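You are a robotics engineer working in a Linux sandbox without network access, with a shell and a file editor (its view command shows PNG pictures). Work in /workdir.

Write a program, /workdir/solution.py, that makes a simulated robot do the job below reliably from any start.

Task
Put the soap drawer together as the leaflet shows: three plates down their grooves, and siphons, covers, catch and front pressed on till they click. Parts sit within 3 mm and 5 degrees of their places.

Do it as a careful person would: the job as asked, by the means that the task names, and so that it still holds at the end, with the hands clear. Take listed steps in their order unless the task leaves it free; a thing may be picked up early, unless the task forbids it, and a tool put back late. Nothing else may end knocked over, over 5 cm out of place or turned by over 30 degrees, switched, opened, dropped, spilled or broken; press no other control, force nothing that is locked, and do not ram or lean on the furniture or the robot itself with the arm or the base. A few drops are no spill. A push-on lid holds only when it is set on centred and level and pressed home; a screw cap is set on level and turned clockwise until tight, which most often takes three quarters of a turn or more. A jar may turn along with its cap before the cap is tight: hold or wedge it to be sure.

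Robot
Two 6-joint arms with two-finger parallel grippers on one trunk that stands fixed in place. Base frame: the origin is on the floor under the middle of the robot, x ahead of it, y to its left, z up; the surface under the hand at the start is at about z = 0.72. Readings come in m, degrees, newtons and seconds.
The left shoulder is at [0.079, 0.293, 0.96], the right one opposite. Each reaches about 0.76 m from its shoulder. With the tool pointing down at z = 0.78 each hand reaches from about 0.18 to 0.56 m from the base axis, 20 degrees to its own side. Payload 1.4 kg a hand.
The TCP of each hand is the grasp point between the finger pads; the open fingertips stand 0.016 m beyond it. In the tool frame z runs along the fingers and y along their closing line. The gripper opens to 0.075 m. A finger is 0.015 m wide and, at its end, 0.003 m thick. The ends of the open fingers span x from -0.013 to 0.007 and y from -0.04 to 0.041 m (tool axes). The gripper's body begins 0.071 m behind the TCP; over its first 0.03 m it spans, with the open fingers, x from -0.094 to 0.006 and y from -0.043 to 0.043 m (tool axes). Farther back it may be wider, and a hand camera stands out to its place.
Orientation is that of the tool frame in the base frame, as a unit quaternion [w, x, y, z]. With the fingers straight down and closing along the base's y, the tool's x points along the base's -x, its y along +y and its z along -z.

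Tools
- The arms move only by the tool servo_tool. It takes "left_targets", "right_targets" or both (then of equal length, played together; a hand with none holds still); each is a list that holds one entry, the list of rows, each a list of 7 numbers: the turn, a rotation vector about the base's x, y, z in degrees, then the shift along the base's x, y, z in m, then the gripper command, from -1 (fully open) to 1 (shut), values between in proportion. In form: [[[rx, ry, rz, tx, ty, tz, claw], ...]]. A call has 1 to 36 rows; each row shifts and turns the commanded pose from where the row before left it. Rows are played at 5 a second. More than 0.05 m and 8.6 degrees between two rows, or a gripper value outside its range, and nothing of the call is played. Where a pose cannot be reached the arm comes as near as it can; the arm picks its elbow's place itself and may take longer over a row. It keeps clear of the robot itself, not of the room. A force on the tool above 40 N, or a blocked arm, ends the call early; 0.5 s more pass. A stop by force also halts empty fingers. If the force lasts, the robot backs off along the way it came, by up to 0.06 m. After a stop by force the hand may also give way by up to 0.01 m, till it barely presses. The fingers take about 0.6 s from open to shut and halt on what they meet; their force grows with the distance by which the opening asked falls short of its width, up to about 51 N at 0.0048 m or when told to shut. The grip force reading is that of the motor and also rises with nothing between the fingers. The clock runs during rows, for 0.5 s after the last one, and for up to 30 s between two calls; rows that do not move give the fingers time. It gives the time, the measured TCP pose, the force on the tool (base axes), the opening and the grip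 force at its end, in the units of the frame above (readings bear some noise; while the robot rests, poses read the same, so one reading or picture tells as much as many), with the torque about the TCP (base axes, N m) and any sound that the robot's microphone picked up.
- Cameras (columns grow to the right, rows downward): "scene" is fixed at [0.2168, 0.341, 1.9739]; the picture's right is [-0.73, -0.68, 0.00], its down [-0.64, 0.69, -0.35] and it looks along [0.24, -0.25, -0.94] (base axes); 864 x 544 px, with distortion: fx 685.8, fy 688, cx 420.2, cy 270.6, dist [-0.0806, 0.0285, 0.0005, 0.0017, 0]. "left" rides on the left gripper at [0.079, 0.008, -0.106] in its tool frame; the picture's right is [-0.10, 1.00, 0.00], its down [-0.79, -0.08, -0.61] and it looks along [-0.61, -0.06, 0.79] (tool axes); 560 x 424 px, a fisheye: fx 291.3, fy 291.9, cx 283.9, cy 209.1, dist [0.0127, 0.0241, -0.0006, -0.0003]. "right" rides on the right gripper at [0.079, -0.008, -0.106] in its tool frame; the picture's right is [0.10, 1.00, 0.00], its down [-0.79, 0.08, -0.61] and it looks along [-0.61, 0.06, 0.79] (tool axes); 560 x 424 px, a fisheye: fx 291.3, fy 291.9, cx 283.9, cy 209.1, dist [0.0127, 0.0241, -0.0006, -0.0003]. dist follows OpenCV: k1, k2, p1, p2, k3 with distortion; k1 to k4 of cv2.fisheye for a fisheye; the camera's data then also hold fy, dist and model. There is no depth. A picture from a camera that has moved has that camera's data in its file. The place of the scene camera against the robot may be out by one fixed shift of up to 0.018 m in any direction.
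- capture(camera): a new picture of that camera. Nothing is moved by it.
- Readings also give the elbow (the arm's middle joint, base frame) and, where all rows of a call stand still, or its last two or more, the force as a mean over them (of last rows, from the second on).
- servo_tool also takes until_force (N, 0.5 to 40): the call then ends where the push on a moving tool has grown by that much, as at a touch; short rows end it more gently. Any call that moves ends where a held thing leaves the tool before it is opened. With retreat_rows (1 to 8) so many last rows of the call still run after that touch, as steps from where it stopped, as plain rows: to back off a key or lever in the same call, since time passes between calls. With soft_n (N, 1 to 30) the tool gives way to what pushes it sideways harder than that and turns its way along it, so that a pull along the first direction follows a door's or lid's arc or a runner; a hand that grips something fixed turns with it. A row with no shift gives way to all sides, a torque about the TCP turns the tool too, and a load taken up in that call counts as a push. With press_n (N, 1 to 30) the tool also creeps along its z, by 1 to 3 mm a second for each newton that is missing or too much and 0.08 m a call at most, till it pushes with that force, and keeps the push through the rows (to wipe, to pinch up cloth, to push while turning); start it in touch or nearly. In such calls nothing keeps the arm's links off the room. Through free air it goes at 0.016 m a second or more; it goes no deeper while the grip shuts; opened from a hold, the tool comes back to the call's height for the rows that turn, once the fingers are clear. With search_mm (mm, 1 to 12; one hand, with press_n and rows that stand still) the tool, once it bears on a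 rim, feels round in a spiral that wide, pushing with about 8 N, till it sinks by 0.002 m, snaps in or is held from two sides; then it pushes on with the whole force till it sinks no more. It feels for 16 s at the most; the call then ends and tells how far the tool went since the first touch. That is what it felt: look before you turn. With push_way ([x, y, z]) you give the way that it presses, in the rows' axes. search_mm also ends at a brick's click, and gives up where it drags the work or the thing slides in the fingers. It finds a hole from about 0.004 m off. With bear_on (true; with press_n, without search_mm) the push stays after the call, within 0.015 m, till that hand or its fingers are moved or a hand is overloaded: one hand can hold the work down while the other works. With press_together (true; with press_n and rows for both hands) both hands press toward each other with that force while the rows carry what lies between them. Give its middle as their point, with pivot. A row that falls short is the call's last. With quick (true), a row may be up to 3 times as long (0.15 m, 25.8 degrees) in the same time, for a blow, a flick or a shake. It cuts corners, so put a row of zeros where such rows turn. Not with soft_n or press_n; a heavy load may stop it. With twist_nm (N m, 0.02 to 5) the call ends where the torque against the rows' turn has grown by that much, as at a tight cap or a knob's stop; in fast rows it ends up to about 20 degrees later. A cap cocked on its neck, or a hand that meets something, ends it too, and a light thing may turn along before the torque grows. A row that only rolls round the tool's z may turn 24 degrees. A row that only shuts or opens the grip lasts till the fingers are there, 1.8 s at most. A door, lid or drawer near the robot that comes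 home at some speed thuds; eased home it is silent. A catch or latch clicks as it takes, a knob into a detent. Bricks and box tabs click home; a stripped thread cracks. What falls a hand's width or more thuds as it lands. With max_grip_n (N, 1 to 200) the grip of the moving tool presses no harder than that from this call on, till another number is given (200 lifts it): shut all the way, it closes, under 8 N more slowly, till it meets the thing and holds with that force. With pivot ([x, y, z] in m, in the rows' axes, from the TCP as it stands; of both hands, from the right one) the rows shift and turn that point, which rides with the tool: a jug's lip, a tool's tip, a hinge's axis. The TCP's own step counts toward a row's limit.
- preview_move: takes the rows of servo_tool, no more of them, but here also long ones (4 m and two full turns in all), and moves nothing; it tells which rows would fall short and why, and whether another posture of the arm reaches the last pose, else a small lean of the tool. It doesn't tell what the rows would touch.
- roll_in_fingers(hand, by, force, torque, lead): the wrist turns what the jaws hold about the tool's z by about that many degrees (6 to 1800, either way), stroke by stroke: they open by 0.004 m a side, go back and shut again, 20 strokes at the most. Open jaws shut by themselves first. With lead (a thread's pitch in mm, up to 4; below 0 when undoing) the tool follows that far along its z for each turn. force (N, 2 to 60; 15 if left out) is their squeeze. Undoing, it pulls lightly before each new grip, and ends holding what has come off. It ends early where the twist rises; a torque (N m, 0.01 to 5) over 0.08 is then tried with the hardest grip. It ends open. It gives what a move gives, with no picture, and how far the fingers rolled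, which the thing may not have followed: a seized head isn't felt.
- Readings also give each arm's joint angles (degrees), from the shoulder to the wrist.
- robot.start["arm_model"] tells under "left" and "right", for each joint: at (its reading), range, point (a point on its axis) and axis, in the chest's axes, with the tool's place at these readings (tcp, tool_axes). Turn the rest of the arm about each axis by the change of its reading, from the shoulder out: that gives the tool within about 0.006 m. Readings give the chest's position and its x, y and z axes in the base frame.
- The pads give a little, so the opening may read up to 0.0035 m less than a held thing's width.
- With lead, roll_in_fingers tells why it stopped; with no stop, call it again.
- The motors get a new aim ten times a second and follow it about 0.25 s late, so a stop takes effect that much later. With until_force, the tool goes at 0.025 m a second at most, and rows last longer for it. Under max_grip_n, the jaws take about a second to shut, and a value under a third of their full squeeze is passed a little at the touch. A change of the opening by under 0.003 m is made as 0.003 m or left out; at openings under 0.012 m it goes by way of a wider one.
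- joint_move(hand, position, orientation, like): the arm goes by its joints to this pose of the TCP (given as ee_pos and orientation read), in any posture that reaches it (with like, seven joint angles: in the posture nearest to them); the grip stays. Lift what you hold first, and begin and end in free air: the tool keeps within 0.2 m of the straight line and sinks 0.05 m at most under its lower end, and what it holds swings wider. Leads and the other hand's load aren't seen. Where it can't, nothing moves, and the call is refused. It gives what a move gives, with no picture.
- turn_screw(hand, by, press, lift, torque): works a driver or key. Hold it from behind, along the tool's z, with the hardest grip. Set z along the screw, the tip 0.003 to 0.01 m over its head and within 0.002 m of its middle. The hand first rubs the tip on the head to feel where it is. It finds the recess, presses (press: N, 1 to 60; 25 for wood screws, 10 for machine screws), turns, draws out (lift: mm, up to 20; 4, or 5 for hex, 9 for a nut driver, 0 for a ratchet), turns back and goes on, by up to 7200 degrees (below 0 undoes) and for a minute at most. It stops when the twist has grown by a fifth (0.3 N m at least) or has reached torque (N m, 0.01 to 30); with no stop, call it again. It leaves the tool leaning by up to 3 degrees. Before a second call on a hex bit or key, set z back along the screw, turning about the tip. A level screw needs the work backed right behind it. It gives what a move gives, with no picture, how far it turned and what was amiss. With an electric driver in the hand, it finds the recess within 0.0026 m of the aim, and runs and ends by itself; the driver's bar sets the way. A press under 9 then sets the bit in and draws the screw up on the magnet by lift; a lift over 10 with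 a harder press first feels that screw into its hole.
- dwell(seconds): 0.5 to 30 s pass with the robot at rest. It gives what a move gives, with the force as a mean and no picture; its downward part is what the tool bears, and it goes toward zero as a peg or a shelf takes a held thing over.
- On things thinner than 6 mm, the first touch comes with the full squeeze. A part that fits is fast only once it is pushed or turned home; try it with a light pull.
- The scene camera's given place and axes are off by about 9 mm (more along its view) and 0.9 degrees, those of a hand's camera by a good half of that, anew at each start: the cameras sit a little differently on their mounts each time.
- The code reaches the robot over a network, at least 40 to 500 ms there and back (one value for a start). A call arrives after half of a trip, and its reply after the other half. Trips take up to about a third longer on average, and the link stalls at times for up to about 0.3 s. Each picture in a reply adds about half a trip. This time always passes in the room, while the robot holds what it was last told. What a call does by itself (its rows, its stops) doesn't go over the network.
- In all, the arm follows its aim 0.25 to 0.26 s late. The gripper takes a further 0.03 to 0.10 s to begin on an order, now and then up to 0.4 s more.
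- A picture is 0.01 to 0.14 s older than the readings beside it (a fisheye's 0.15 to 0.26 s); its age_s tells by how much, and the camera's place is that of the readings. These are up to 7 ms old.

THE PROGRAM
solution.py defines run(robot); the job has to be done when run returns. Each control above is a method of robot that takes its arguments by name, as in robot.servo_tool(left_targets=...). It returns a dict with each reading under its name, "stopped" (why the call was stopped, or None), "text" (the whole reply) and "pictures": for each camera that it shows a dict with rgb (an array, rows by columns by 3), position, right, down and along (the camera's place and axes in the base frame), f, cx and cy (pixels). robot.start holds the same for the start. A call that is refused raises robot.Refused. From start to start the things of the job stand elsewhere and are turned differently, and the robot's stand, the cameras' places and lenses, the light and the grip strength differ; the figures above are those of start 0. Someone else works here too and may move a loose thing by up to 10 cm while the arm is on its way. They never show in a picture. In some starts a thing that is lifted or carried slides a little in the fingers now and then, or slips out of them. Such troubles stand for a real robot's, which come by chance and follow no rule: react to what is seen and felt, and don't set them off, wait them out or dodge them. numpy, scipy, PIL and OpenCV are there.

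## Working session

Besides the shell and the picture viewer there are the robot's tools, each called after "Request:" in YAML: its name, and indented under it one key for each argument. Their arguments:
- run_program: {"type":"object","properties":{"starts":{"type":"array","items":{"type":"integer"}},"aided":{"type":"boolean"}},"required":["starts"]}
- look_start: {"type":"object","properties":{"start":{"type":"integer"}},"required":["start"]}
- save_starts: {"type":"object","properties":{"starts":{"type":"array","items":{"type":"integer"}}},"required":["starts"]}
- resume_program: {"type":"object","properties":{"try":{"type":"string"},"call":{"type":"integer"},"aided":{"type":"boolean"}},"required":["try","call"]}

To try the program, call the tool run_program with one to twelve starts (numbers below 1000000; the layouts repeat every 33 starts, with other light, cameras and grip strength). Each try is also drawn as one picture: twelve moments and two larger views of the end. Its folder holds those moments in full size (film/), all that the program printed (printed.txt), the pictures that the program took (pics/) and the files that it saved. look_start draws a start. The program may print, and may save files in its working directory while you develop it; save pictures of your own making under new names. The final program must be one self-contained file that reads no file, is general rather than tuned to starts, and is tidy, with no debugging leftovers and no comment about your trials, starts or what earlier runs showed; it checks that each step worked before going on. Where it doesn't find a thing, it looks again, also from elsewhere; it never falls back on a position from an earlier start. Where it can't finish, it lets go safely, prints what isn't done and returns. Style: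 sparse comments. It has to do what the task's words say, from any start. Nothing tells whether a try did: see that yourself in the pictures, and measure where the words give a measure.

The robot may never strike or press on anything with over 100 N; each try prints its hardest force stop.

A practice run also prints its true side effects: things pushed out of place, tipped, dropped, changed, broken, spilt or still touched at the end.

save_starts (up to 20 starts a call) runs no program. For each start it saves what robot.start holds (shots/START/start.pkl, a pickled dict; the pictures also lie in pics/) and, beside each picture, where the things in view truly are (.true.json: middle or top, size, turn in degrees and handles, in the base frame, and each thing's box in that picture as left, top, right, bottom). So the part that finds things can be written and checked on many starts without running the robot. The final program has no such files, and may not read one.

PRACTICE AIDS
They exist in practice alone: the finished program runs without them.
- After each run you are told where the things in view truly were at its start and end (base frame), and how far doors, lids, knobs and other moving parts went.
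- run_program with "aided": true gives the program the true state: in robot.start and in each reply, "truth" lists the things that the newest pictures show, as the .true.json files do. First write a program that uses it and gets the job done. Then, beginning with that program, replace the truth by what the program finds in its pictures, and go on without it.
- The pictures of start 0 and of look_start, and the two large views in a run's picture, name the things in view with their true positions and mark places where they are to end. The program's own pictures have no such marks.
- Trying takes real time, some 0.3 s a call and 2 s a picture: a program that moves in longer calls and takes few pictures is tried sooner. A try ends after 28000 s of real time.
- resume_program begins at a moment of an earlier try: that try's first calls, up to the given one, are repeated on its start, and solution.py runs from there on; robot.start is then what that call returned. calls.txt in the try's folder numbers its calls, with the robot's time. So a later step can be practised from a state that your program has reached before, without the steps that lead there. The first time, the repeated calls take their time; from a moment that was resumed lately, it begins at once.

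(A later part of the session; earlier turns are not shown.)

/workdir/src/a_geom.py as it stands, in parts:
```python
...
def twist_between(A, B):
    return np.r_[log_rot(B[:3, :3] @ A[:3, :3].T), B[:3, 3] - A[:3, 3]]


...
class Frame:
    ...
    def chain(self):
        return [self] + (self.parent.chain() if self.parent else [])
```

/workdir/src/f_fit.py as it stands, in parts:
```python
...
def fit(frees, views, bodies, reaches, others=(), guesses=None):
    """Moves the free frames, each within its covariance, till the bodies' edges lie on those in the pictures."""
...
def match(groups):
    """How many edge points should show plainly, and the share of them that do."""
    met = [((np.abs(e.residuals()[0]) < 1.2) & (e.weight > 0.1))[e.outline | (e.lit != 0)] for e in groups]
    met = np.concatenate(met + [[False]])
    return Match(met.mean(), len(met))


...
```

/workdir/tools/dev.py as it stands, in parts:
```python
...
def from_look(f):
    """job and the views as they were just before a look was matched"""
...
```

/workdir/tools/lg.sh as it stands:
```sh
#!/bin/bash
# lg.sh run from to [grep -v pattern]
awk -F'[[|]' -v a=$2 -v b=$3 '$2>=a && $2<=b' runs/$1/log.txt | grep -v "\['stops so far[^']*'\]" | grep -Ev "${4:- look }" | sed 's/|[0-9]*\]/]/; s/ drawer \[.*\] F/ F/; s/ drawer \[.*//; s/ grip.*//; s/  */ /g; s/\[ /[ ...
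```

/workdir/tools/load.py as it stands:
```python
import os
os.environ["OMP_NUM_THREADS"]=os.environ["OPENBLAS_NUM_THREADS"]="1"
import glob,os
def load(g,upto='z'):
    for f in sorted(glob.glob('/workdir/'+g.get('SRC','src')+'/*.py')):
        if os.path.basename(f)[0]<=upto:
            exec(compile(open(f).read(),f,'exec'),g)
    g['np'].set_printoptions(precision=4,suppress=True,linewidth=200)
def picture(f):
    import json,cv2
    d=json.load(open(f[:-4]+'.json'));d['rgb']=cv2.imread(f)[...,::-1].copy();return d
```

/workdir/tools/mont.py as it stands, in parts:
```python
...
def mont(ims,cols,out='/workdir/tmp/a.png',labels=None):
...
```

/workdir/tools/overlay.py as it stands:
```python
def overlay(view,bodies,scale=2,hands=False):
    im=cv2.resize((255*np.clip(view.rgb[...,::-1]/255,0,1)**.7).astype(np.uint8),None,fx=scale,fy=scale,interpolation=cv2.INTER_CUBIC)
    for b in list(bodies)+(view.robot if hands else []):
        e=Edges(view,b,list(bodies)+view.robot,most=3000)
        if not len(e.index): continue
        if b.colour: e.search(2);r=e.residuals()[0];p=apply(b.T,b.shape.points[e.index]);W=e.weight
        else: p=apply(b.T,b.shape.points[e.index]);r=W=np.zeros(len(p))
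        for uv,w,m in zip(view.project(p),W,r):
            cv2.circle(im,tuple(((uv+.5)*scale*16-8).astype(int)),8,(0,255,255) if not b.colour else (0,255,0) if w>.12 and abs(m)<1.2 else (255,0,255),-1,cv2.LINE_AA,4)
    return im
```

```bash
cd /workdir; W=230 tools/lg.sh 013_start10 230 282 'set_op'
```

```text
[230] look right moved [-1.2 -0.2 0.7] [-0.1 0.3 0.3] boar:0.41/75 draw:0.84/335 comb:0.64/195 divi:0.68/65 gate:0.95/122 fron:0.91/81 ['yellow cover'] 0.5s
[230] look left moved [-0.1 -0.5 -0.1] [0. 0.1 0.] boar:0.25/20 draw:0.65/285 divi:0.90/48 gate:0.66/79 fron:0.87/267 ['yellow cover'] 0.5s
[230] offset [0.1 -0.2 0.6] [-0. 0. -0.1]
[230] assemble DONE blue liquid gate clicked True t=290
[230] > find
[230] > rest left
[231] > rest right
[233] locate yellow cover [475.8 274.8 728.] [0.1 0.1 1.]
[233] > inspect back siphon
[233] > rest right
[236] look left moved [2.5 2.3 -1.2] [-0.4 -0.4 -0.1] boar:0.97/72 siph:0.96/119 0.1s
[239] look left moved [-0.7 1.2 -0.5] [0. 0.3 0.1] boar:0.96/48 siph:0.95/124 0.1s
[239] offset [-369.6 56.9 8.3] [13. 81.7 -11.4]
[239] plan left w17 at[-4.9 0. 56.3] z[0.64, 0.31, -0.71] xz-0.71 room62 | left w17 at[-4.9 0. 56.3] z[-0.35, -0.5, -0.79] xz0.61 room43
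[239] > pick back siphon
[243] look left moved [-2.7 -2.9 1.8] [-0.1 -0.1 -0.3] boar:0.87/70 siph:0.88/57 cove:0.93/107 0.1s
[246] look left moved [-0.1 -0.9 0.2] [-0.1 -0.1 -0.1] boar:0.84/69 siph:0.84/57 cove:0.80/108 0.1s
[249] refit back siphon 0.38 False
[249] look left moved [-0.5 -0.7 0.6] [-0.1 -0. -0.2] boar:0.92/53 siph:0.38/52 cove:0.88/56 0.3s
[252] refit back siphon 0.38 True
[252] look left moved [0.7 -0.3 0.3] [0. -0. -0.1] boar:0.94/52 siph:0.61/64 cove:0.90/52 0.4s
[255] look left moved [-2.8 -2.5 1.4] [-0.2 0.2 -0.2] boar:0.86/49 siph:0.54/57 cove:0.69/29 0.1s
[258] refit back siphon 0.43 False
[258] look left moved [1.2 -1.6 0.2] [0.2 -0.1 0.2] boar:0.87/46 siph:0.43/69 0.3s
[260] TROUBLE the left hand has no hold on the back siphon
[260] > recover
[261] > find
[261] > rest left
[262] > rest right
[263] locate
[263] > inspect back siphon
[263] > rest right
[264] servo_tool ['heard: thud, thud, thud']
[267] look left moved [-1. -0.6 1.5] [-0. -0. 0.2] boar:0.95/76 cove:0.96/27 fron:0.72/68 ['back siphon'] 0.2s
[270] look left moved [0.8 1.5 -0.3] [-0.2 0.2 -0.1] boar:0.76/49 fron:0.83/335 ['back siphon'] 0.2s
[270] TROUBLE the back siphon has left its place
[270] > recover
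[270] > find
[270] > rest left
[271] > rest right
[272] locate
[272] > find
[272] > rest left
[272] > rest right
[273] locate back siphon [253.7 -14.1 740.1] [1.5 101.9 -1.3]
[273] > inspect back siphon
[273] > rest left
[277] refit drawer 0.07 False
[277] look right moved [-1.9 -1.7 3.2] [-0.1 -0.1 -0.6] boar:0.61/112 siph:0.89/103 fron:0.86/170 ['orange lint comb', 'grey divider', 'blue liquid gate', 'back siphon', 'yellow cover'] 0.9s
[280] refit drawer 0.04 False
[280] look right moved [-0.8 -0.7 -0.4] [0.4 0.1 0.2] boar:0.59/168 siph:0.77/129 cove:0.38/187 catc:0.80/113 fron:0.74/423 ['orange lint comb', 'grey divider', 'blue liquid gate', 'back siphon'] 1.0s
[280] TROUBLE the drawer has moved
[280] > recover
[280] > find
[280] > rest left
[280] > rest right
[282] locate drawer False
```

```bash
cd /workdir; cat tools/mj.py tools/zoom.py; cd runs/013_start10/ov; python3 ../../../tools/mj.py 3 0243_left.jpg 0246_left.jpg 0249_left.jpg 0252_left.jpg 0255_left.jpg 0258_left.jpg
```

```text
import sys;sys.path.insert(0,'/workdir/tools');from mont import *
cols=int(sys.argv[1]);w=min(1120,1600//cols);fs=sys.argv[2:]
ims=[cv2.imread(f) for f in fs]
mont([cv2.resize(i,None,fx=w/i.shape[1],fy=w/i.shape[1],interpolation=cv2.INTER_AREA) for i in ims],cols,labels=[f.split('/')[-1] for f in fs])
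"""zoom.py cols run:call:arm:partword[:o] ... -> tmp/a.png, crops round a part (o = with overlay)"""
from dev import *
ims=[];cols=int(sys.argv[1]);S=1560//cols
for a in sys.argv[2:]:
    r,n,arm,w,*o=a.split(':');job,arms,V=from_look(f'/workdir/runs/{r}/ov/{int(n):04d}.pkl');B=job.bench
    v=V[[x.name[0] for x in arms].index(arm)];p=[t for t in B.things() if w in t.name][0]
    if o:
        try: B.settle(arms,V)
        except Trouble as e: print(e)
    px=v.project(apply(p.T,p.shape.corners));c=(px.min(0)+px.max(0))/2;h=(px.max(0)-px.min(0)).max()*.62;k=S/2/h
    im=cv2.warpAffine((255*np.clip(v.rgb[...,::-1]/255,0,1)**.75).astype(np.uint8),np.array([[k,0,S/2-k*c[0]],[0,k,S/2-k*c[1]]]),(S,S),flags=cv2.INTER_CUBIC)
    if o:
        for b in B.things():
            e=Edges(v,b,B.things()+v.robot,most=3000)
            if len(e.index):
                e.search(2);m=e.residuals()[0];P=apply(b.T,b.shape.points[e.index])
                for uv,wt,mm in zip(v.project(P),e.weight,m): cv2.circle(im,tuple((((uv-c)*k+S/2)*16).astype(int)),14,(0,255,0) if wt>.12 and abs(mm)<1.2 else (255,0,255),-1,cv2.LINE_AA,4)
    ims.append(im)
mont(ims,cols,labels=[a.split(':',1)[1] for a in sys.argv[2:]])
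```

View /workdir/tmp/a.png

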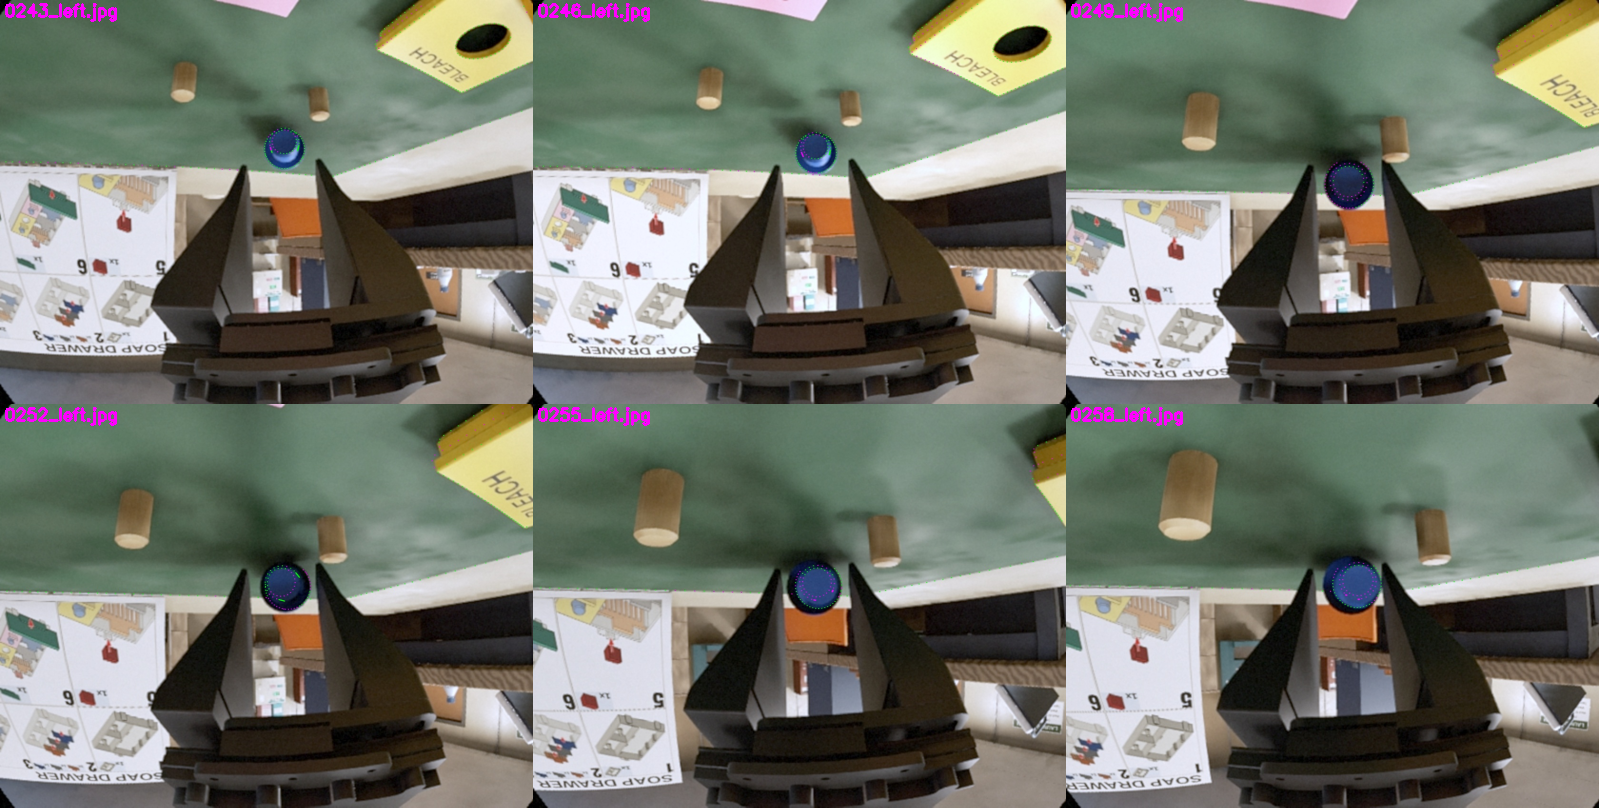

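```bash
cd /workdir; grep set_op runs/013_start10/log.txt | tail -8; grep "locate drawer" runs/013_start10/log.txt;  cd tools; python3 zoom.py 4 013_start10:249:l:back 013_start10:252:l:back 013_start10:255:l:back 013_start10:258:l:back 013_start10:249:l:back:o 013_start10:252:l:back:o 013_start10:255:l:back:o 013_start10:258:l:back:o; cp ../tmp/a.png ../tmp/b.png; cd ../runs/013_start10/ov; python3 ../../../tools/mj.py 2 0263_scene.jpg 0273_scene.jpg 0282_scene.jpg 0277_right.jpg
```

```text
[260|448] set_opening left 25.0 -> 25.2
[264|461] set_opening left 75.0 -> 74.9
[274|483] set_opening right 75.0 -> 74.9
[291|537] set_opening left 75.0 -> 74.9
[300|565] set_opening left 75.0 -> 74.9
[313|608] set_opening right 75.0 -> 74.9
[336|675] set_opening right 75.0 -> 74.9
[359|744] set_opening right 75.0 -> 74.9
[17|25] locate drawer [526.8  44.5 727.9] [0.1 0.1 1.1]
[263|459] locate drawer [311.8  99.5 720. ] [-0.1 -0.  85.3]
[272|480] locate drawer [312.   99.7 720. ] [-0.  -0.  85.2]
[282|509] locate drawer False
[288|526] locate drawer [ 767.3 -206.2  734.7] [ 2.1  7.1 69.7]
[299|563] locate drawer [332.9 -34.2 720. ] [  0.   -0.2 -97.3]
[305|582] locate drawer False
[311|600] locate drawer [ 780.3 -323.5  729.7] [ -14.    -5.7 -113.4]
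[321|630] locate drawer False
[327|645] locate drawer False
[327|647] locate drawer False
[334|669] locate drawer [658.6 241.9 776.1] [ 2.5  5.7 84.1]
[344|703] locate drawer False
[350|716] locate drawer False
[350|718] locate drawer False
[357|738] locate drawer [814.7 -30.  724.4] [-0.5 -0.4 90.4]
```

View /workdir/tmp/b.png

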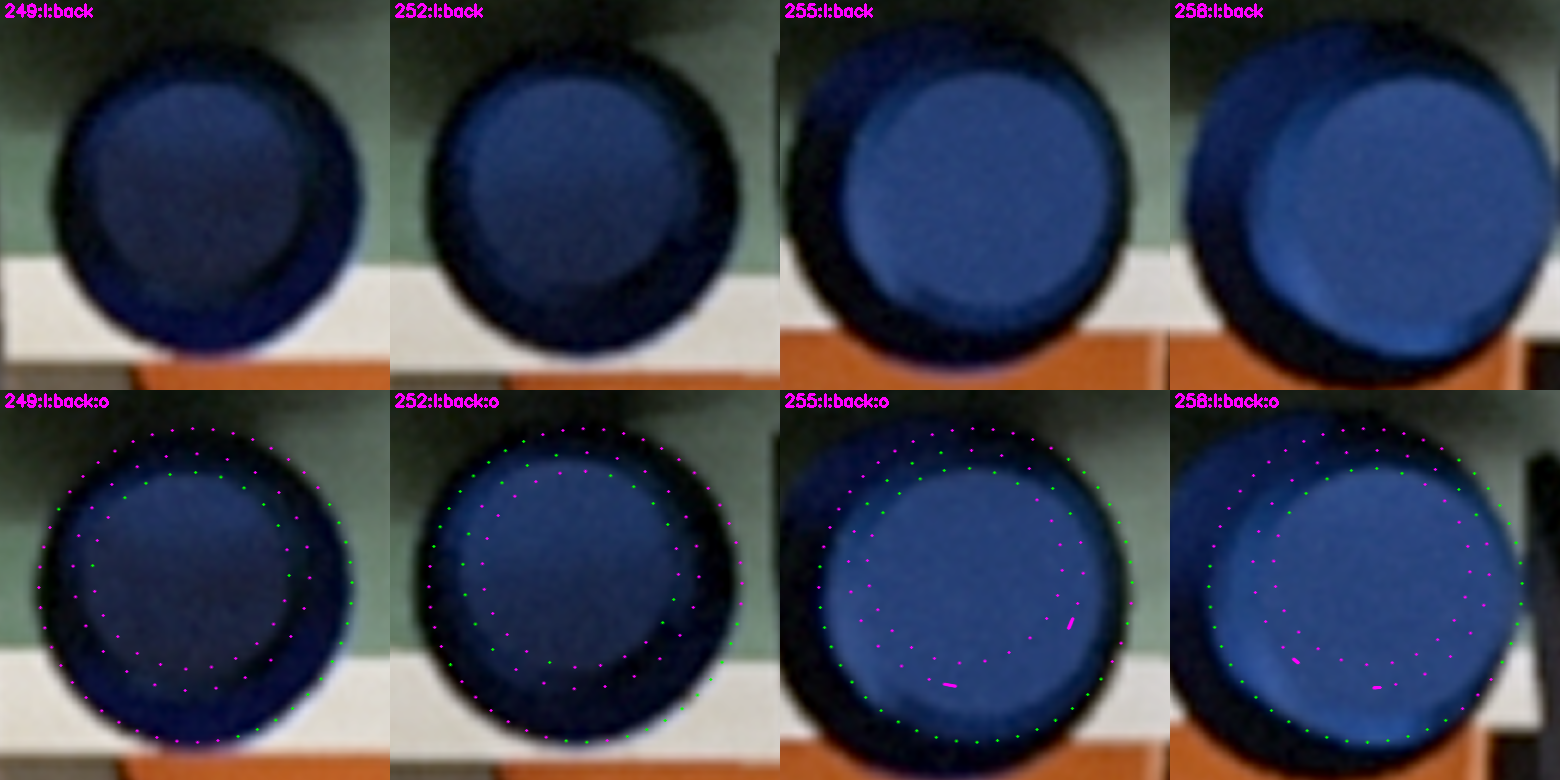

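View /workdir/tmp/a.png

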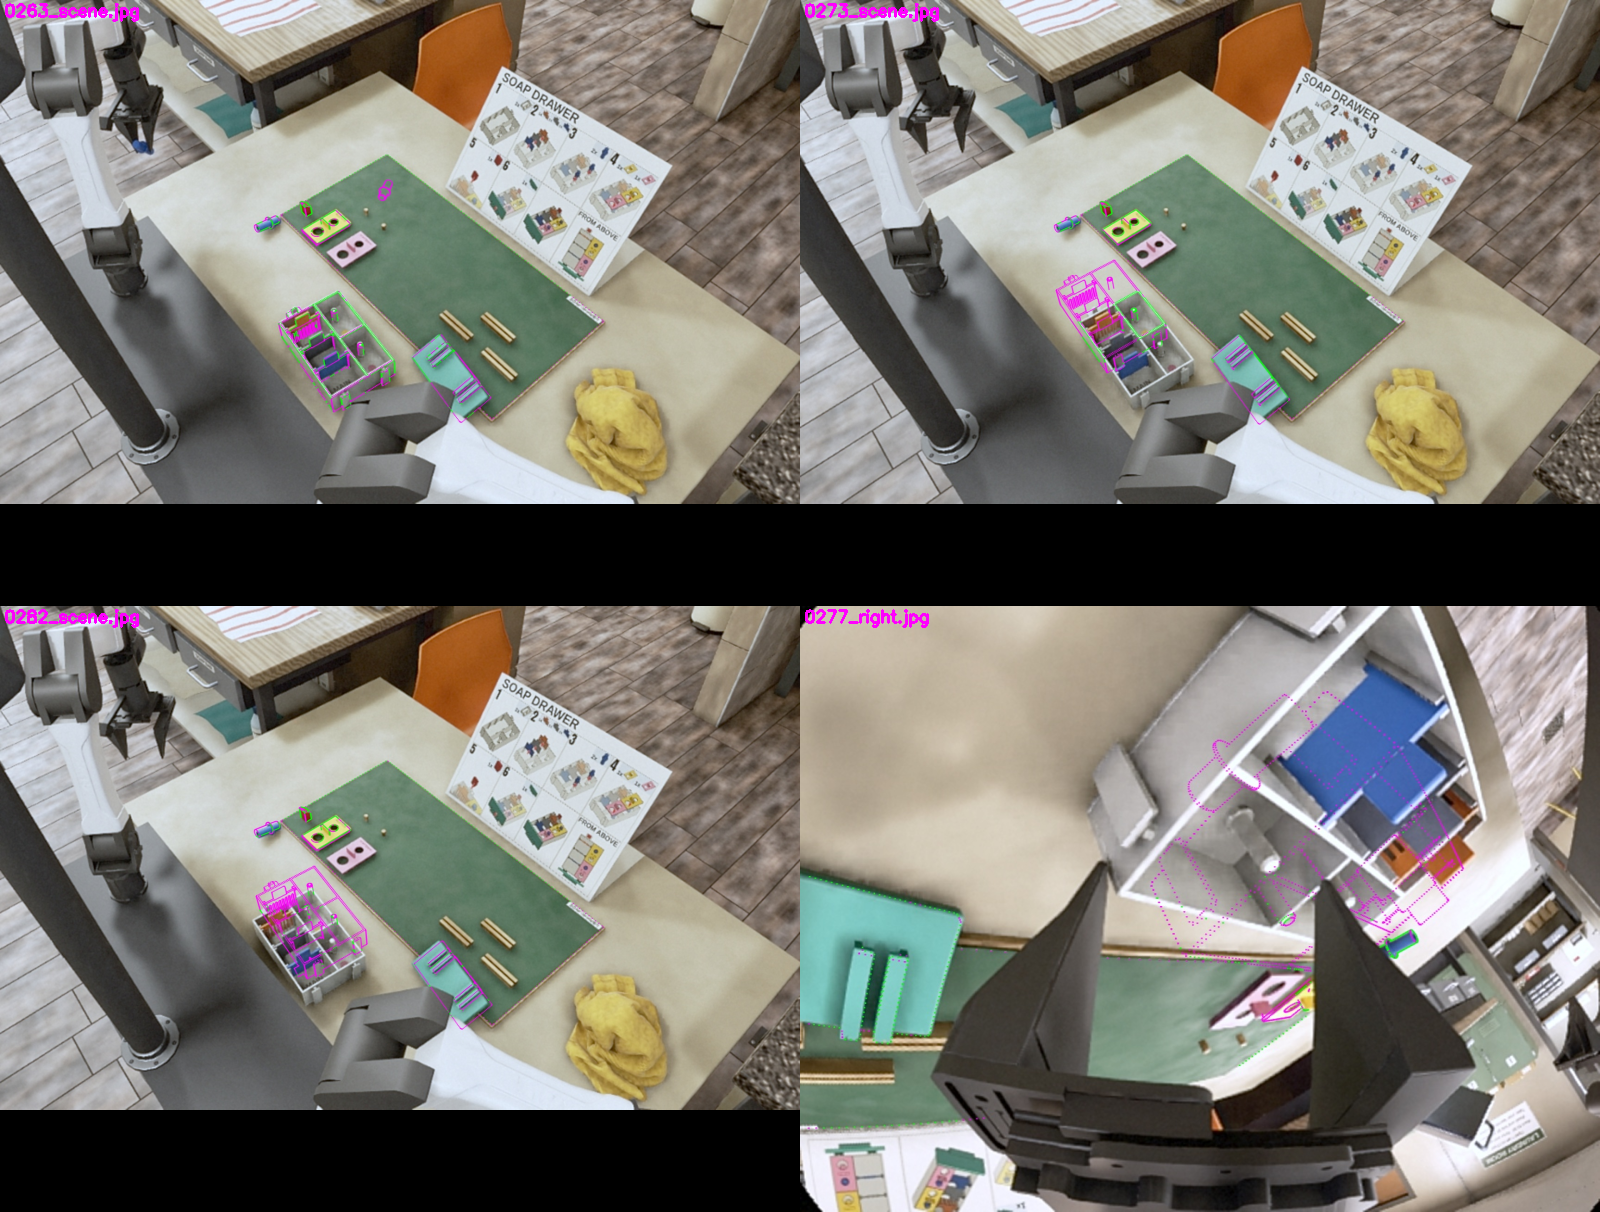

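```bash
cd /workdir; W=210 tools/lg.sh 013_start6 240 345 '> rest|> find'
```

```text
[242] look left moved [-1.3 -2.5 0.4] [-0.7 0.6 -0.1] boar:0.61/96 draw:0.69/173 comb:0.53/45 siph:0.98/130 cove:0.81/257 cove:0.67/123 catc:0.99/79 0.2s
[245] look left moved [-0.7 -0.4 0.2] [-0. -0.1 0.1] boar:0.47/98 draw:0.78/46 siph:0.99/127 cove:0.92/253 cove:0.89/71 0.2s
[246] set_opening left 0.0 -> 15.2
[249] look left moved [-0.2 -0.3 -0.9] [-0.2 0.1 -0.2] boar:0.60/100 draw:0.91/54 siph:0.99/90 cove:0.83/257 cove:0.65/136 catc:0.98/59 0.2s
[249] plan right w17 at[1.3 0. 54.8] z[0.9, 0.36, -0.24] xz-0.50 room24 | right w17 at[1.3 0. 54.8] z[0.18, 0.19, -0.97] xz-0.26 room53
[249] > hand_over back siphon
[253] look left moved [0.1 -0.7 -0.3] [0.5 -0.2 0.3] boar:0.68/81 draw:0.95/19 siph:0.90/91 fron:0.43/258 0.2s
[254] set_opening right 33.0 -> 32.0
[259] look right moved [0.8 2.8 -1.4] [0.3 -0.7 0.6] boar:0.28/150 draw:0.85/158 comb:0.73/33 siph:0.83/114 cove:0.93/250 cove:0.81/275 catc:0.92/91 0.4s
[259] look left moved [0.2 0.7 0.1] [-0.1 0.2 -0.] boar:0.64/77 draw:0.95/19 siph:0.90/91 fron:0.33/203 0.4s
[263] look right moved [-0.4 0.2 -0.7] [0. -0.1 -0.1] boar:0.31/154 draw:0.85/176 comb:0.57/47 siph:0.83/115 cove:0.97/247 cove:0.79/270 catc:0.93/91 fron:0.50/24 0.4s
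[263] look left moved [0.1 0.7 -0.] [-0.1 0. 0.] boar:0.63/78 draw:0.95/19 siph:0.90/89 fron:0.33/207 0.4s
[267] TROUBLE the hands' pictures don't show what they should
[267] > recover
[272] locate
[272] plan None
[272] > put_down back siphon
[275] look left moved [1.1 -0.7 3.1] [0. -0.4 -0.1] boar:0.62/147 siph:0.83/105 cove:0.91/284 cove:0.62/302 0.2s
[279] set_opening left 23.2 -> 23.4
[282] refit back siphon 0.47 True
[282] look left moved [-0.2 0.1 -0.1] [-0.1 0.1 0.] boar:0.51/163 siph:0.64/138 cove:0.89/301 cove:0.68/303 0.6s
[282] TROUBLE no way was found to bring the back siphon to its place
[282] > recover
[285] locate drawer False
[288] look left moved [0.7 -0.2 -1.8] [0.1 -0.5 0.5] boar:0.46/201 siph:0.66/73 cove:0.80/228 cove:0.82/252 fron:0.71/126 0.2s
[291] refit drawer 0.34 False
[291] look left moved [-0.3 1.2 -6.5] [0.9 -0.7 -0.5] boar:0.31/251 draw:0.34/85 siph:0.45/82 cove:0.72/286 cove:0.71/324 catc:0.80/113 fron:0.94/163 0.6s
[291] locate
[292] > inspect back siphon
[293] set_opening left 75.0 -> 74.9
[296] look left moved [-1.2 -0.5 0.8] [-0.6 -0.1 -0.1] boar:0.54/136 siph:0.55/139 cove:0.96/56 fron:0.59/157 0.2s
[299] look left moved [-0.4 -0.3 1.3] [-0.6 0.4 -0.] boar:0.61/93 siph:0.80/131 cove:0.89/47 fron:0.47/191 0.2s
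[299] offset [-71.9 372.4 -12.5] [-23.9 80.1 20.8]
[299] plan left w17 at[-2.5 0. 54.3] z[0.79, 0.05, -0.61] xz-0.79 room49 | left w17 at[-2.5 0. 54.3] z[0.35, -0.39, -0.85] xz0.52 room13
[299] > pick back siphon
[300] set_opening left 33.0 -> 32.8
[303] refit drawer 0.08 False
[303] look left moved [-2.2 0.1 0.5] [0.4 -0.1 -0.1] boar:0.64/197 siph:0.88/67 cove:0.69/223 cove:0.82/248 catc:0.90/20 fron:0.32/37 ['orange lint comb', 'grey divider', 'blue liquid gate'] 1.0s
[306] refit drawer 0.00 False
[306] look left moved [0.6 -2.5 3.3] [-0.2 -0.4 -0.3] boar:0.64/193 siph:0.95/66 cove:0.72/211 cove:0.88/250 fron:0.32/38 ['orange lint comb', 'grey divider', 'blue liquid gate'] 0.9s
[307] servo_tool ['stopped in row 2 (left hand): the force on the tool passed its limit at 51 N (the readings are from after the stop); the commanded pose is now the measured one']
[309] refit drawer 0.00 False
[309] look left moved [-1.1 2. -4.8] [0.3 0.5 0.1] boar:0.62/196 siph:0.95/63 cove:0.73/200 cove:0.88/250 ['orange lint comb', 'grey divider', 'blue liquid gate', 'teal front'] 0.9s
[312] refit drawer 0.00 False
[312] look left moved [-0.4 -1. 0.6] [-0. -0.1 -0.1] boar:0.64/193 siph:0.90/61 cove:0.71/209 cove:0.86/251 fron:0.30/43 ['orange lint comb', 'grey divider', 'blue liquid gate'] 1.0s
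[313] servo_tool ['stopped in row 3 (left hand): the force on the tool passed its limit at 46 N (the readings are from after the stop); the commanded pose is now the measured one']
[315] refit drawer 0.00 False
[315] look left moved [0.1 1.3 -1.] [0.1 0.1 0.2] boar:0.61/192 siph:0.91/58 cove:0.71/199 cove:0.86/251 ['orange lint comb', 'grey divider', 'blue liquid gate', 'teal front'] 0.8s
[316] servo_tool ['stopped in row 6 (left hand): the force on the tool passed its limit at 48 N (the readings are from after the stop); the commanded pose is now the measured one']
[318] refit drawer 0.08 False
[318] look left moved [3.4 -1.2 -1.8] [0.8 0.1 0.4] boar:0.25/177 siph:0.68/44 cove:0.82/165 cove:0.83/249 fron:0.46/70 ['orange lint comb', 'grey divider', 'blue liquid gate'] 0.8s
[319] servo_tool ['stopped in row 6 (left hand): the force on the tool passed its limit at 47 N (the readings are from after the stop); the commanded pose is now the measured one']
[321] refit drawer 0.06 False
[321] look left moved [0.9 -0.7 -0.3] [-0. -0. 0.1] boar:0.27/177 siph:0.66/29 cove:0.85/154 cove:0.75/252 fron:0.45/88 ['orange lint comb', 'grey divider', 'blue liquid gate'] 0.7s
[322] servo_tool ['stopped in row 6 (left hand): the force on the tool passed its limit at 47 N (the readings are from after the stop); the commanded pose is now the measured one']
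[324] refit drawer 0.44 False
[324] look left moved [-0. -0.5 0.6] [-0.1 -0.1 0.1] boar:0.31/173 draw:0.44/210 siph:0.80/25 cove:0.88/145 cove:0.84/251 fron:0.42/98 ['orange lint comb', 'grey divider', 'blue liquid gate'] 0.8s
[325] set_opening left 0.0 -> 0.0
[326] set_opening left 25.0 -> 25.0
[326] TROUBLE the left hand has no hold on the back siphon
[326] > recover
[329] locate drawer False
[332] refit drawer 0.30 False
[332] look left moved [0.5 -1.5 -0.2] [0.5 -0.1 0.4] boar:0.38/164 draw:0.30/330 siph:0.90/21 cove:0.70/279 cove:0.76/229 fron:0.42/169 ['orange lint comb', 'grey divider', 'blue liquid gate'] 0.8s
[335] refit drawer 0.33 False
[335] look left moved [-2.7 3.6 -5.3] [0.8 -0.6 -0.8] boar:0.39/287 draw:0.31/343 siph:0.88/101 cove:0.65/275 cove:0.79/295 catc:0.79/111 fron:0.89/200 ['orange lint comb', 'grey divider', 'blue liquid gate'] 1
[335] locate
[336] > inspect back siphon
[337] set_opening left 75.0 -> 74.9
[340] look left moved [0.3 -0.3 1.9] [-0.4 -0.2 0.7] boar:0.46/123 siph:0.94/124 cove:0.63/30 cove:0.90/124 fron:0.47/167 ['orange lint comb', 'grey divider', 'blue liquid gate'] 0.2s
[343] refit drawer 0.34 False
[343] look left moved [0.3 -1.1 0.4] [-0.1 -0.1 -0.1] boar:0.79/116 siph:0.90/109 cove:0.92/212 cove:0.85/246 catc:0.98/51 ['orange lint comb', 'grey divider', 'blue liquid gate'] 1.1s
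[343] TROUBLE the drawer has moved
[343] > recover
[345] locate
[345] > inspect back siphon
[345] set_opening left 75.0 -> 74.9
```

```bash
cd /workdir; grep "locate drawer" runs/013_start6/log.txt; cd runs/013_start6/ov; python3 ../../../tools/mj.py 2 0259_right.jpg 0267_right.jpg 0291_left.jpg 0309_left.jpg
```

```text
[17|26] locate drawer [544.4  27.9 727.9] [ 0.1 -0.  -0.7]
[272|555] locate drawer [842.6 171.  728. ] [ 0.  -0.  -8.1]
[285|585] locate drawer False
[291|599] locate drawer [674.7 433.7 725.5] [  -1.    -4.2 -179.6]
[329|701] locate drawer False
[335|717] locate drawer [658.8 434.2 724. ] [-3.6 -0.7 -1.6]
[345|746] locate drawer [848.7  79.4 720. ] [ 0.1  0.  -0.5]
[353|769] locate drawer [848.7  79.5 720. ] [ 0.1  0.  -0.5]
[361|791] locate drawer [848.7  79.4 720. ] [ 0.1  0.  -0.6]
[369|814] locate drawer [848.8  79.4 720. ] [ 0.1  0.  -0.5]
```

View /workdir/tmp/a.png

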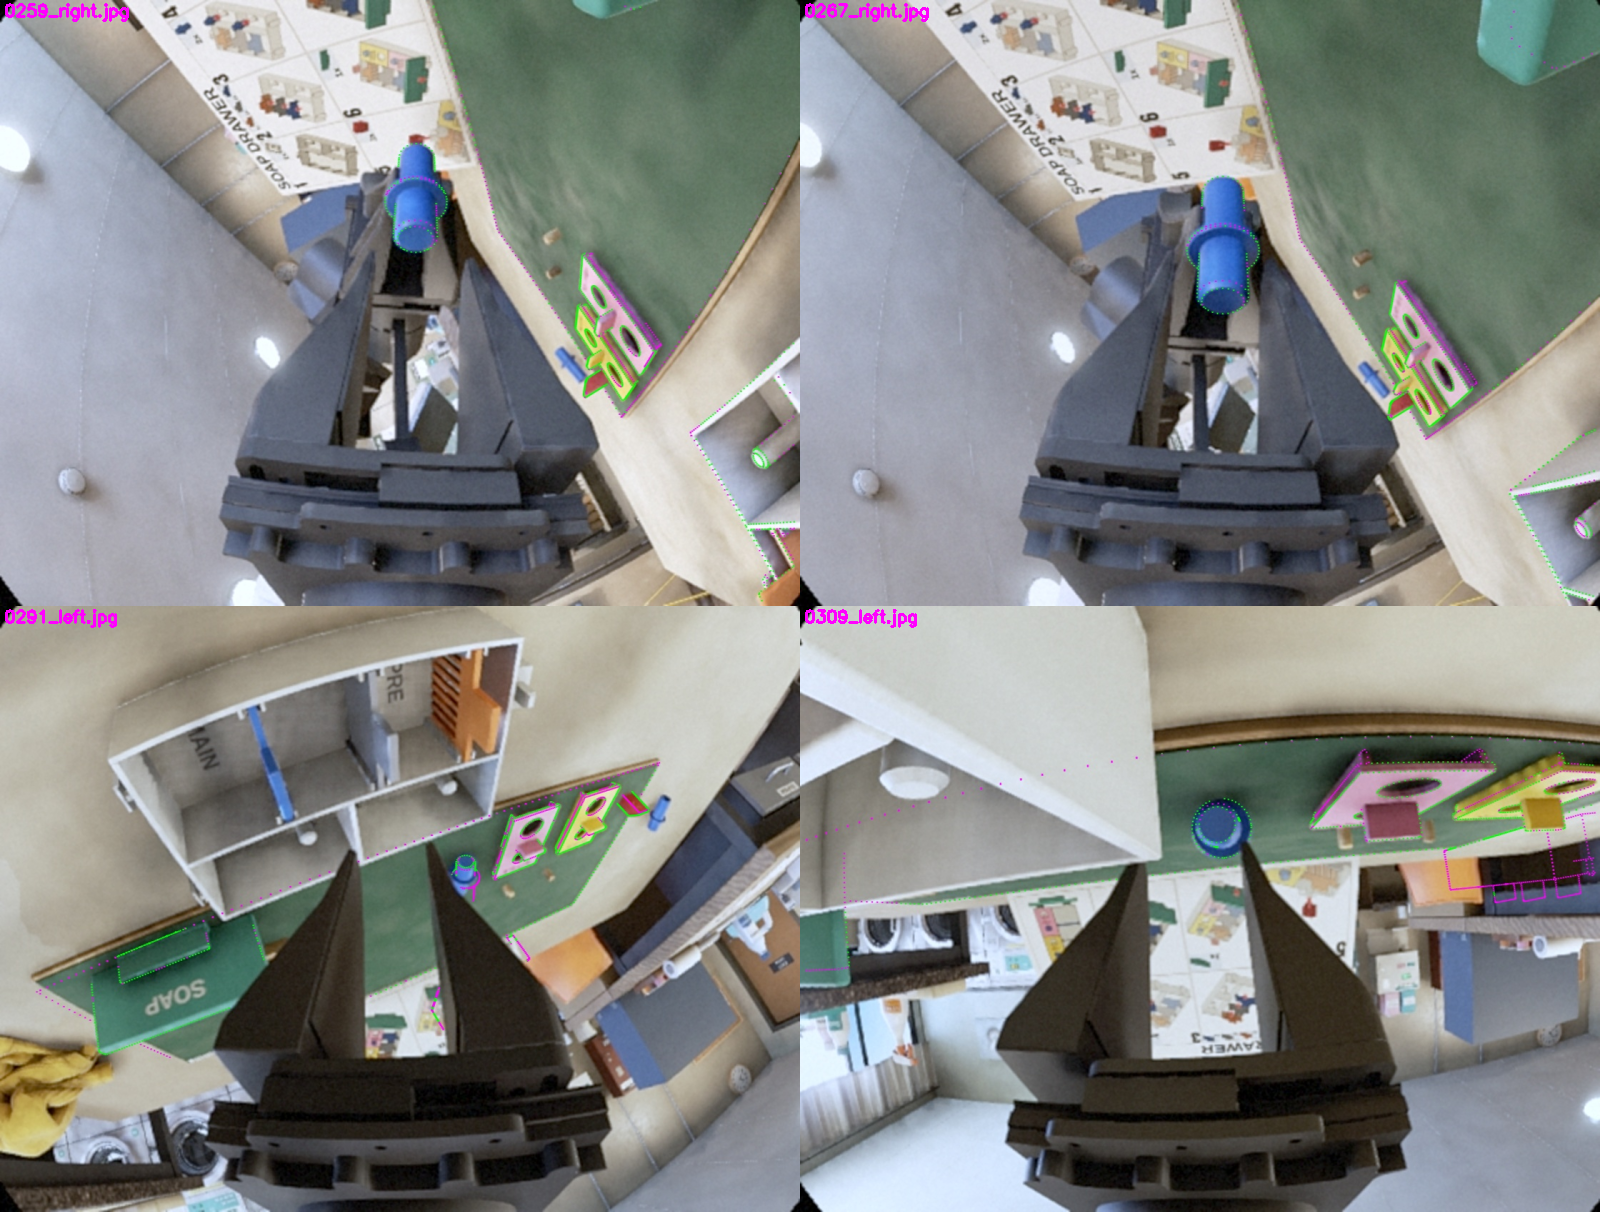

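```bash
cd /workdir/tools; cat > why.py <<'E'
"""why.py run:call ... : plain fit of a look, shares per view -> tmp/a.png"""
from dev import *
ims=[];L=[]
for a in sys.argv[1:]:
    r,n,*w=a.split(':');job,arms,V=from_look(f'/workdir/runs/{r}/ov/{int(n):04d}.pkl');B=job.bench
    things=[t for t in B.things() if t.chain()[-1] not in set(B.arms)-set(arms)];before=[x.T for x in arms]
    G=fit([*arms,*things],V,[B.board,*things],[12,8,5,3,2],B.fixtures)
    for x,v,b in zip(arms,V,before):
        d=twist_between(b,x.T)
        print(a,x.name,(d[3:]*1e3).round(1),np.degrees(d[:3]).round(1),' '.join(f'{e.body.name.split()[-1][:4]}:{m.share:.2f}/{m.due}' for e in G if e.view is v for m in [match([e])] if m.due>15))
        if not w or x.name[0] in w: ims.append(overlay(v,[B.board]+B.things()));L.append(a+x.name)
cols=2 if len(ims)<5 else 3
mont([cv2.resize(i,None,fx=1560/cols/i.shape[1],fy=1560/cols/i.shape[1],interpolation=cv2.INTER_AREA) for i in ims],cols,labels=L)
E
python3 why.py 013_start6:267 013_start1:310 013_start1:401 013_start4:367 013_start9:603
```

```text
013_start6:267 right [ 0.3 -0.2 -0.1] [ 0.1 -0.1  0.1] boar:0.32/127 draw:0.89/160 siph:0.82/116 cove:0.92/252 cove:0.88/258 catc:0.92/90
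013_start6:267 left [-0.1 -0.3 -0.1] [ 0.  -0.1  0.1] boar:0.60/70 draw:0.95/19 siph:0.91/89 fron:0.21/160
013_start1:310 left [-0.8 -1.  -1.1] [ 0.  -0.1 -0.2] boar:0.47/101 siph:0.50/46 cove:0.32/85 fron:0.42/159
013_start1:401 left [-0.3  0.   0. ] [0. 0. 0.] boar:0.41/135 siph:0.70/66 cove:0.48/288 cove:0.25/246 catc:0.46/136
013_start4:367 left [-1.5 -2.1  0.2] [-0.4 -0.5  0.2] boar:0.51/102 draw:0.86/403 comb:0.94/36 divi:0.69/114 gate:0.85/117 siph:0.81/103 fron:0.79/72
013_start4:367 right [-0.3 -0.3 -0.1] [-0.8 -1.5  0.1] boar:0.19/109 fron:0.83/53
013_start9:603 right [-1.7  1.9 -0.6] [-0.2 -0.2  0.3] boar:0.64/104 draw:0.47/207 comb:0.75/342 divi:0.97/35 siph:0.95/22 cove:0.75/177 catc:0.79/85
013_start9:603 left [ 1.4 -0.2  0.5] [-0.3 -0.1  0. ] boar:0.39/99
```

View /workdir/tmp/a.png

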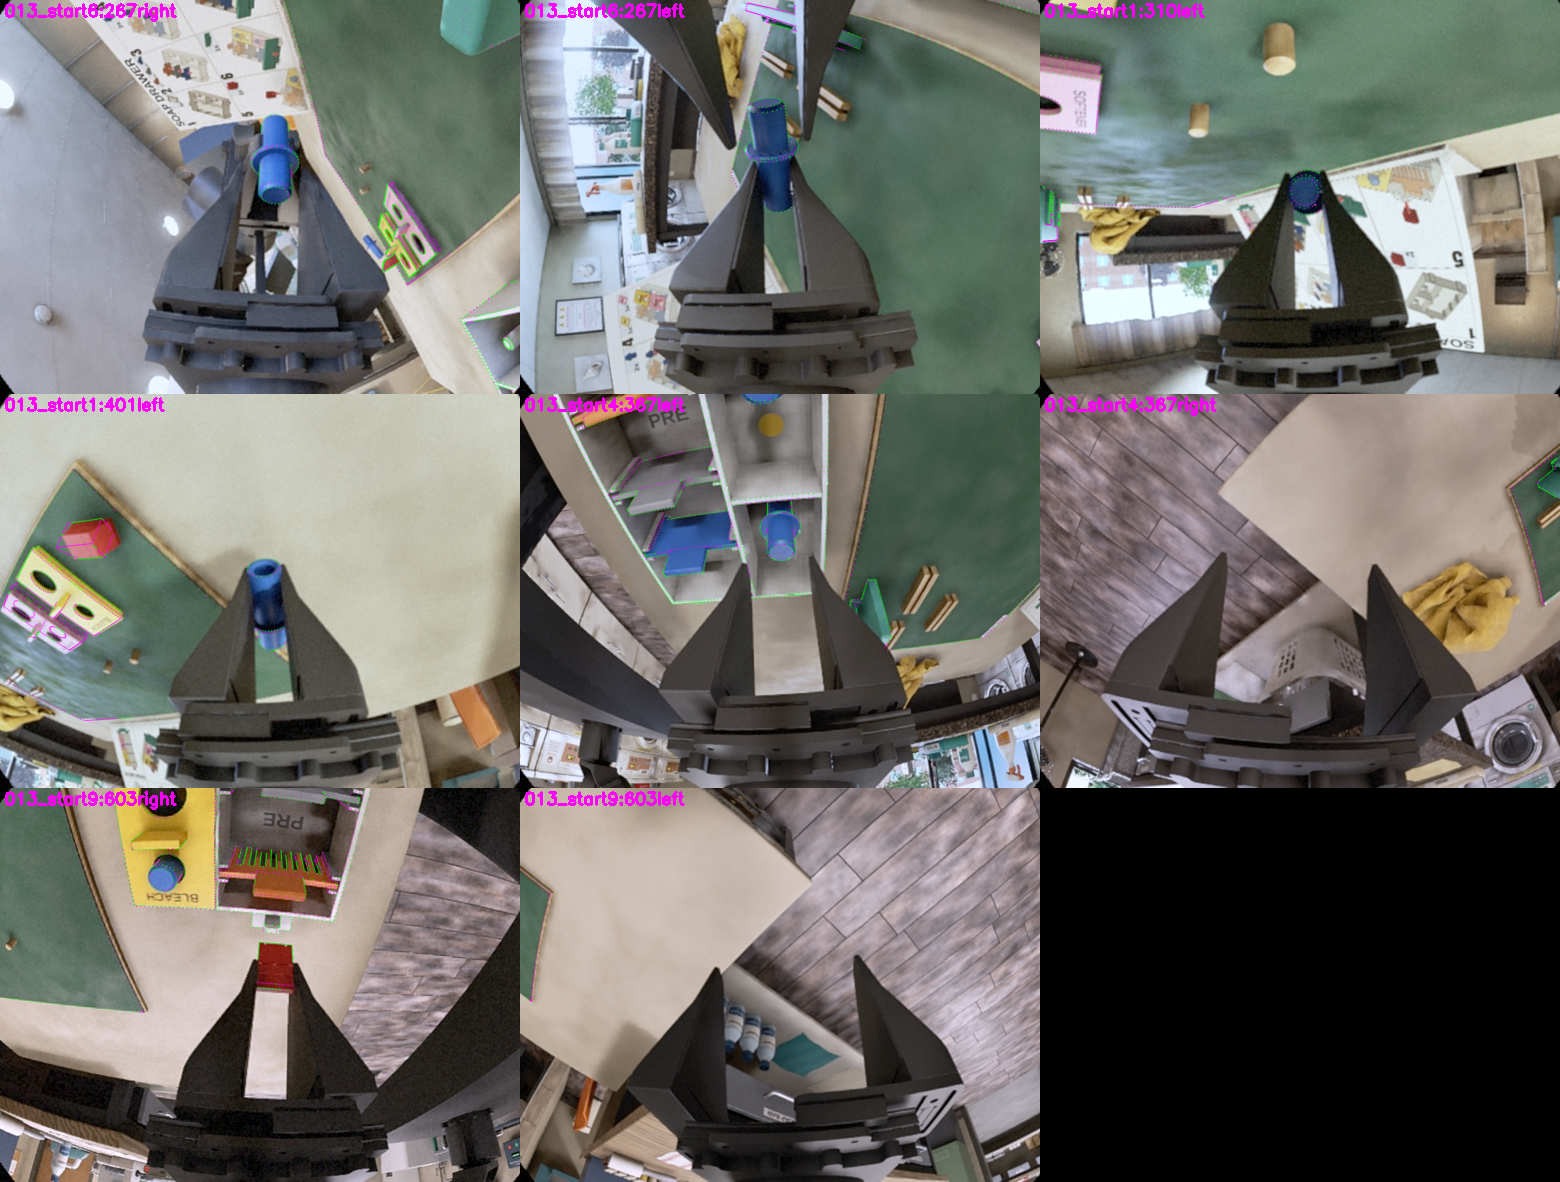

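```bash
cd /workdir; W=150 tools/lg.sh 013_start4 315 370 '> rest|> find| look |set_op'; echo; W=200 tools/lg.sh 013_start5 205 250 '> rest|> find|set_op'; grep "locate" runs/013_start5/log.txt | sed -n 11,16p
```

```text
[328] plan right w15 at[0.8 0.1 54.8] z[0.32, 0.37, -0.87] xz-0.49 room57
[328] > insert front siphon
[335] offset [-0.9 0.6 54.6] [0.3 0.2 -0.] F[0.3 -0.5 2.]
[339] offset [1.2 0.1 34.1] [-0.1 -0. -0.] F[1. -0.1 1.1]
[343] offset [0.3 0.1 33.5] [-0.2 -0.2 -0.] F[-1.6 -1.6 1.]
[347] offset [-0.2 0.2 23.5] [-0.1 -0.2 -0.] F[-0.3 -0.4 1.3]
[351] offset [0.1 0.2 14.5] [-0. -0.8 -0.] F[0.3 -0.5 1.6]
[355] offset [0.4 0.5 12.5] [0.1 0.2 -0.] F[2.3 1. -1.2]
[355] sink True
[360] offset [-0.2 0.3 1.6] [0.1 0.2 -0.]
[360] > press_anew front siphon
[367] TROUBLE the hands' pictures don't show what they should
[367] > recover
[369] locate
[369] offset [-0.1 -0.3 1.6] [-0.3 -0.1 -0.]
[369] > press_anew front siphon
[369] TROUBLE no hand can press the front siphon
[369] > recover
[370] locate
[370] offset [-0.1 -0.3 1.6] [-0.3 -0.1 -0.]
[370] > press_anew front siphon
[370] TROUBLE no hand can press the front siphon
[370] > recover

[207] look right moved [0.7 -0.2 -0.1] [-0.1 0.2 -0.3] boar:0.26/96 draw:0.85/301 comb:0.72/128 divi:0.81/37 gate:0.92/130 fron:0.98/63 0.5s
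[207] look left moved [0.1 -0.3 0.1] [0. -0. -0.] boar:0.82/34 draw:0.72/291 comb:0.38/32 divi:0.94/53 gate:0.86/72 fron:0.79/199 0.5s
[207] offset [0.5 -0.6 38.8] [0.2 -0.2 0.1] F[-0.2 -0.1 0.8]
[211] look right moved [0. -0.3 -0.2] [0.1 -0.1 0.2] boar:0.26/91 draw:0.85/305 comb:0.65/128 divi:0.72/43 gate:0.91/118 fron:0.95/65 0.5s
[211] look left moved [0. -0.1 -0.1] [-0. 0. 0.] boar:0.83/35 draw:0.69/288 comb:0.38/32 divi:0.96/51 gate:0.96/54 fron:0.74/199 0.5s
[211] offset [0.1 0.2 27.8] [0.5 -0.4 0.2] F[0.4 0. 0.9]
[215] look right moved [0.9 -1. 2.3] [0.2 0.8 -0.1] boar:0.31/80 draw:0.62/300 comb:0.29/90 divi:0.71/52 gate:0.95/93 cove:0.94/18 fron:0.90/60 0.4s
[215] look left moved [-0.1 0.2 -0.4] [-0.1 0. 0.] boar:0.83/35 draw:0.67/271 comb:0.56/32 divi:0.88/51 gate:0.81/32 fron:0.84/198 0.4s
[215] offset [0.4 0.9 2.7] [1. -0.6 -0.4] F[1.8 0.9 3.2]
[215] sink True
[215] > press right blue liquid gate
[221] look right moved [-1. 0.9 1.6] [0.2 0.1 0.3] boar:0.30/83 draw:0.61/303 comb:0.36/188 divi:0.60/72 gate:0.86/127 fron:0.96/81 0.5s
[221] look left moved [0.1 -0.1 0.4] [0.1 -0. -0.] boar:0.85/34 draw:0.74/286 comb:0.38/32 divi:0.84/51 gate:0.81/58 fron:0.77/199 0.5s
[221] offset [0.4 0.2 2.9] [0.5 -0.5 -0.4]
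[221] TROUBLE the blue liquid gate does not sit right
[221] > recover
[225] locate drawer False
[228] look left moved [-0.5 -1. 0.2] [-0.2 0.1 -0.1] boar:0.48/117 draw:0.77/331 comb:0.52/220 divi:0.75/103 gate:0.59/112 fron:0.86/192 0.2s
[231] look left moved [-1.3 -1.2 -2.1] [0.2 0.2 -0.1] boar:0.71/99 draw:0.85/600 comb:0.61/94 divi:0.86/113 gate:0.73/113 fron:0.96/216 0.3s
[231] locate drawer False
[231] locate drawer False
[236] look left moved [3.4 -0.7 -1.] [-0.6 -0.4 0.] boar:0.48/291 draw:0.76/519 comb:0.58/85 divi:0.70/74 gate:0.70/83 siph:0.83/121 siph:0.38/126 cove:0.74/349 catc:0.93/147 fron:0.88/210 0.3s
[239] look left moved [-0.4 -1.7 1.5] [-0.1 -0. 0.1] boar:0.57/162 draw:0.84/224 comb:0.53/62 siph:0.93/112 cove:0.84/148 catc:0.91/147 0.2s
[239] locate
[240] > inspect blue liquid gate
[244] refit drawer 0.09 False
[244] look right moved [0.9 -0.5 0.6] [-0.9 -0.5 -1.5] boar:0.20/126 gate:0.70/168 siph:0.74/116 cove:0.53/88 fron:0.62/164 ['orange lint comb', 'grey divider'] 0.9s
[247] refit drawer 0.10 False
[247] look right moved [0.7 1. -0.1] [-0.1 -0.3 0.2] boar:0.34/201 gate:0.59/155 siph:0.70/105 cove:0.72/280 fron:0.85/204 ['orange lint comb', 'grey divider'] 1.2s
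[247] TROUBLE the drawer has moved
[247] > recover
[249] locate drawer False
[225|494] locate drawer False
[231|510] locate drawer False
[231|511] locate drawer False
[239|535] locate drawer [279.2  51.  722.9] [ 8.1 -3.3  8. ]
[249|566] locate drawer False
[255|584] locate drawer [1002.3 -379.9  718.4] [ -19.6   17.8 -133.1]
```

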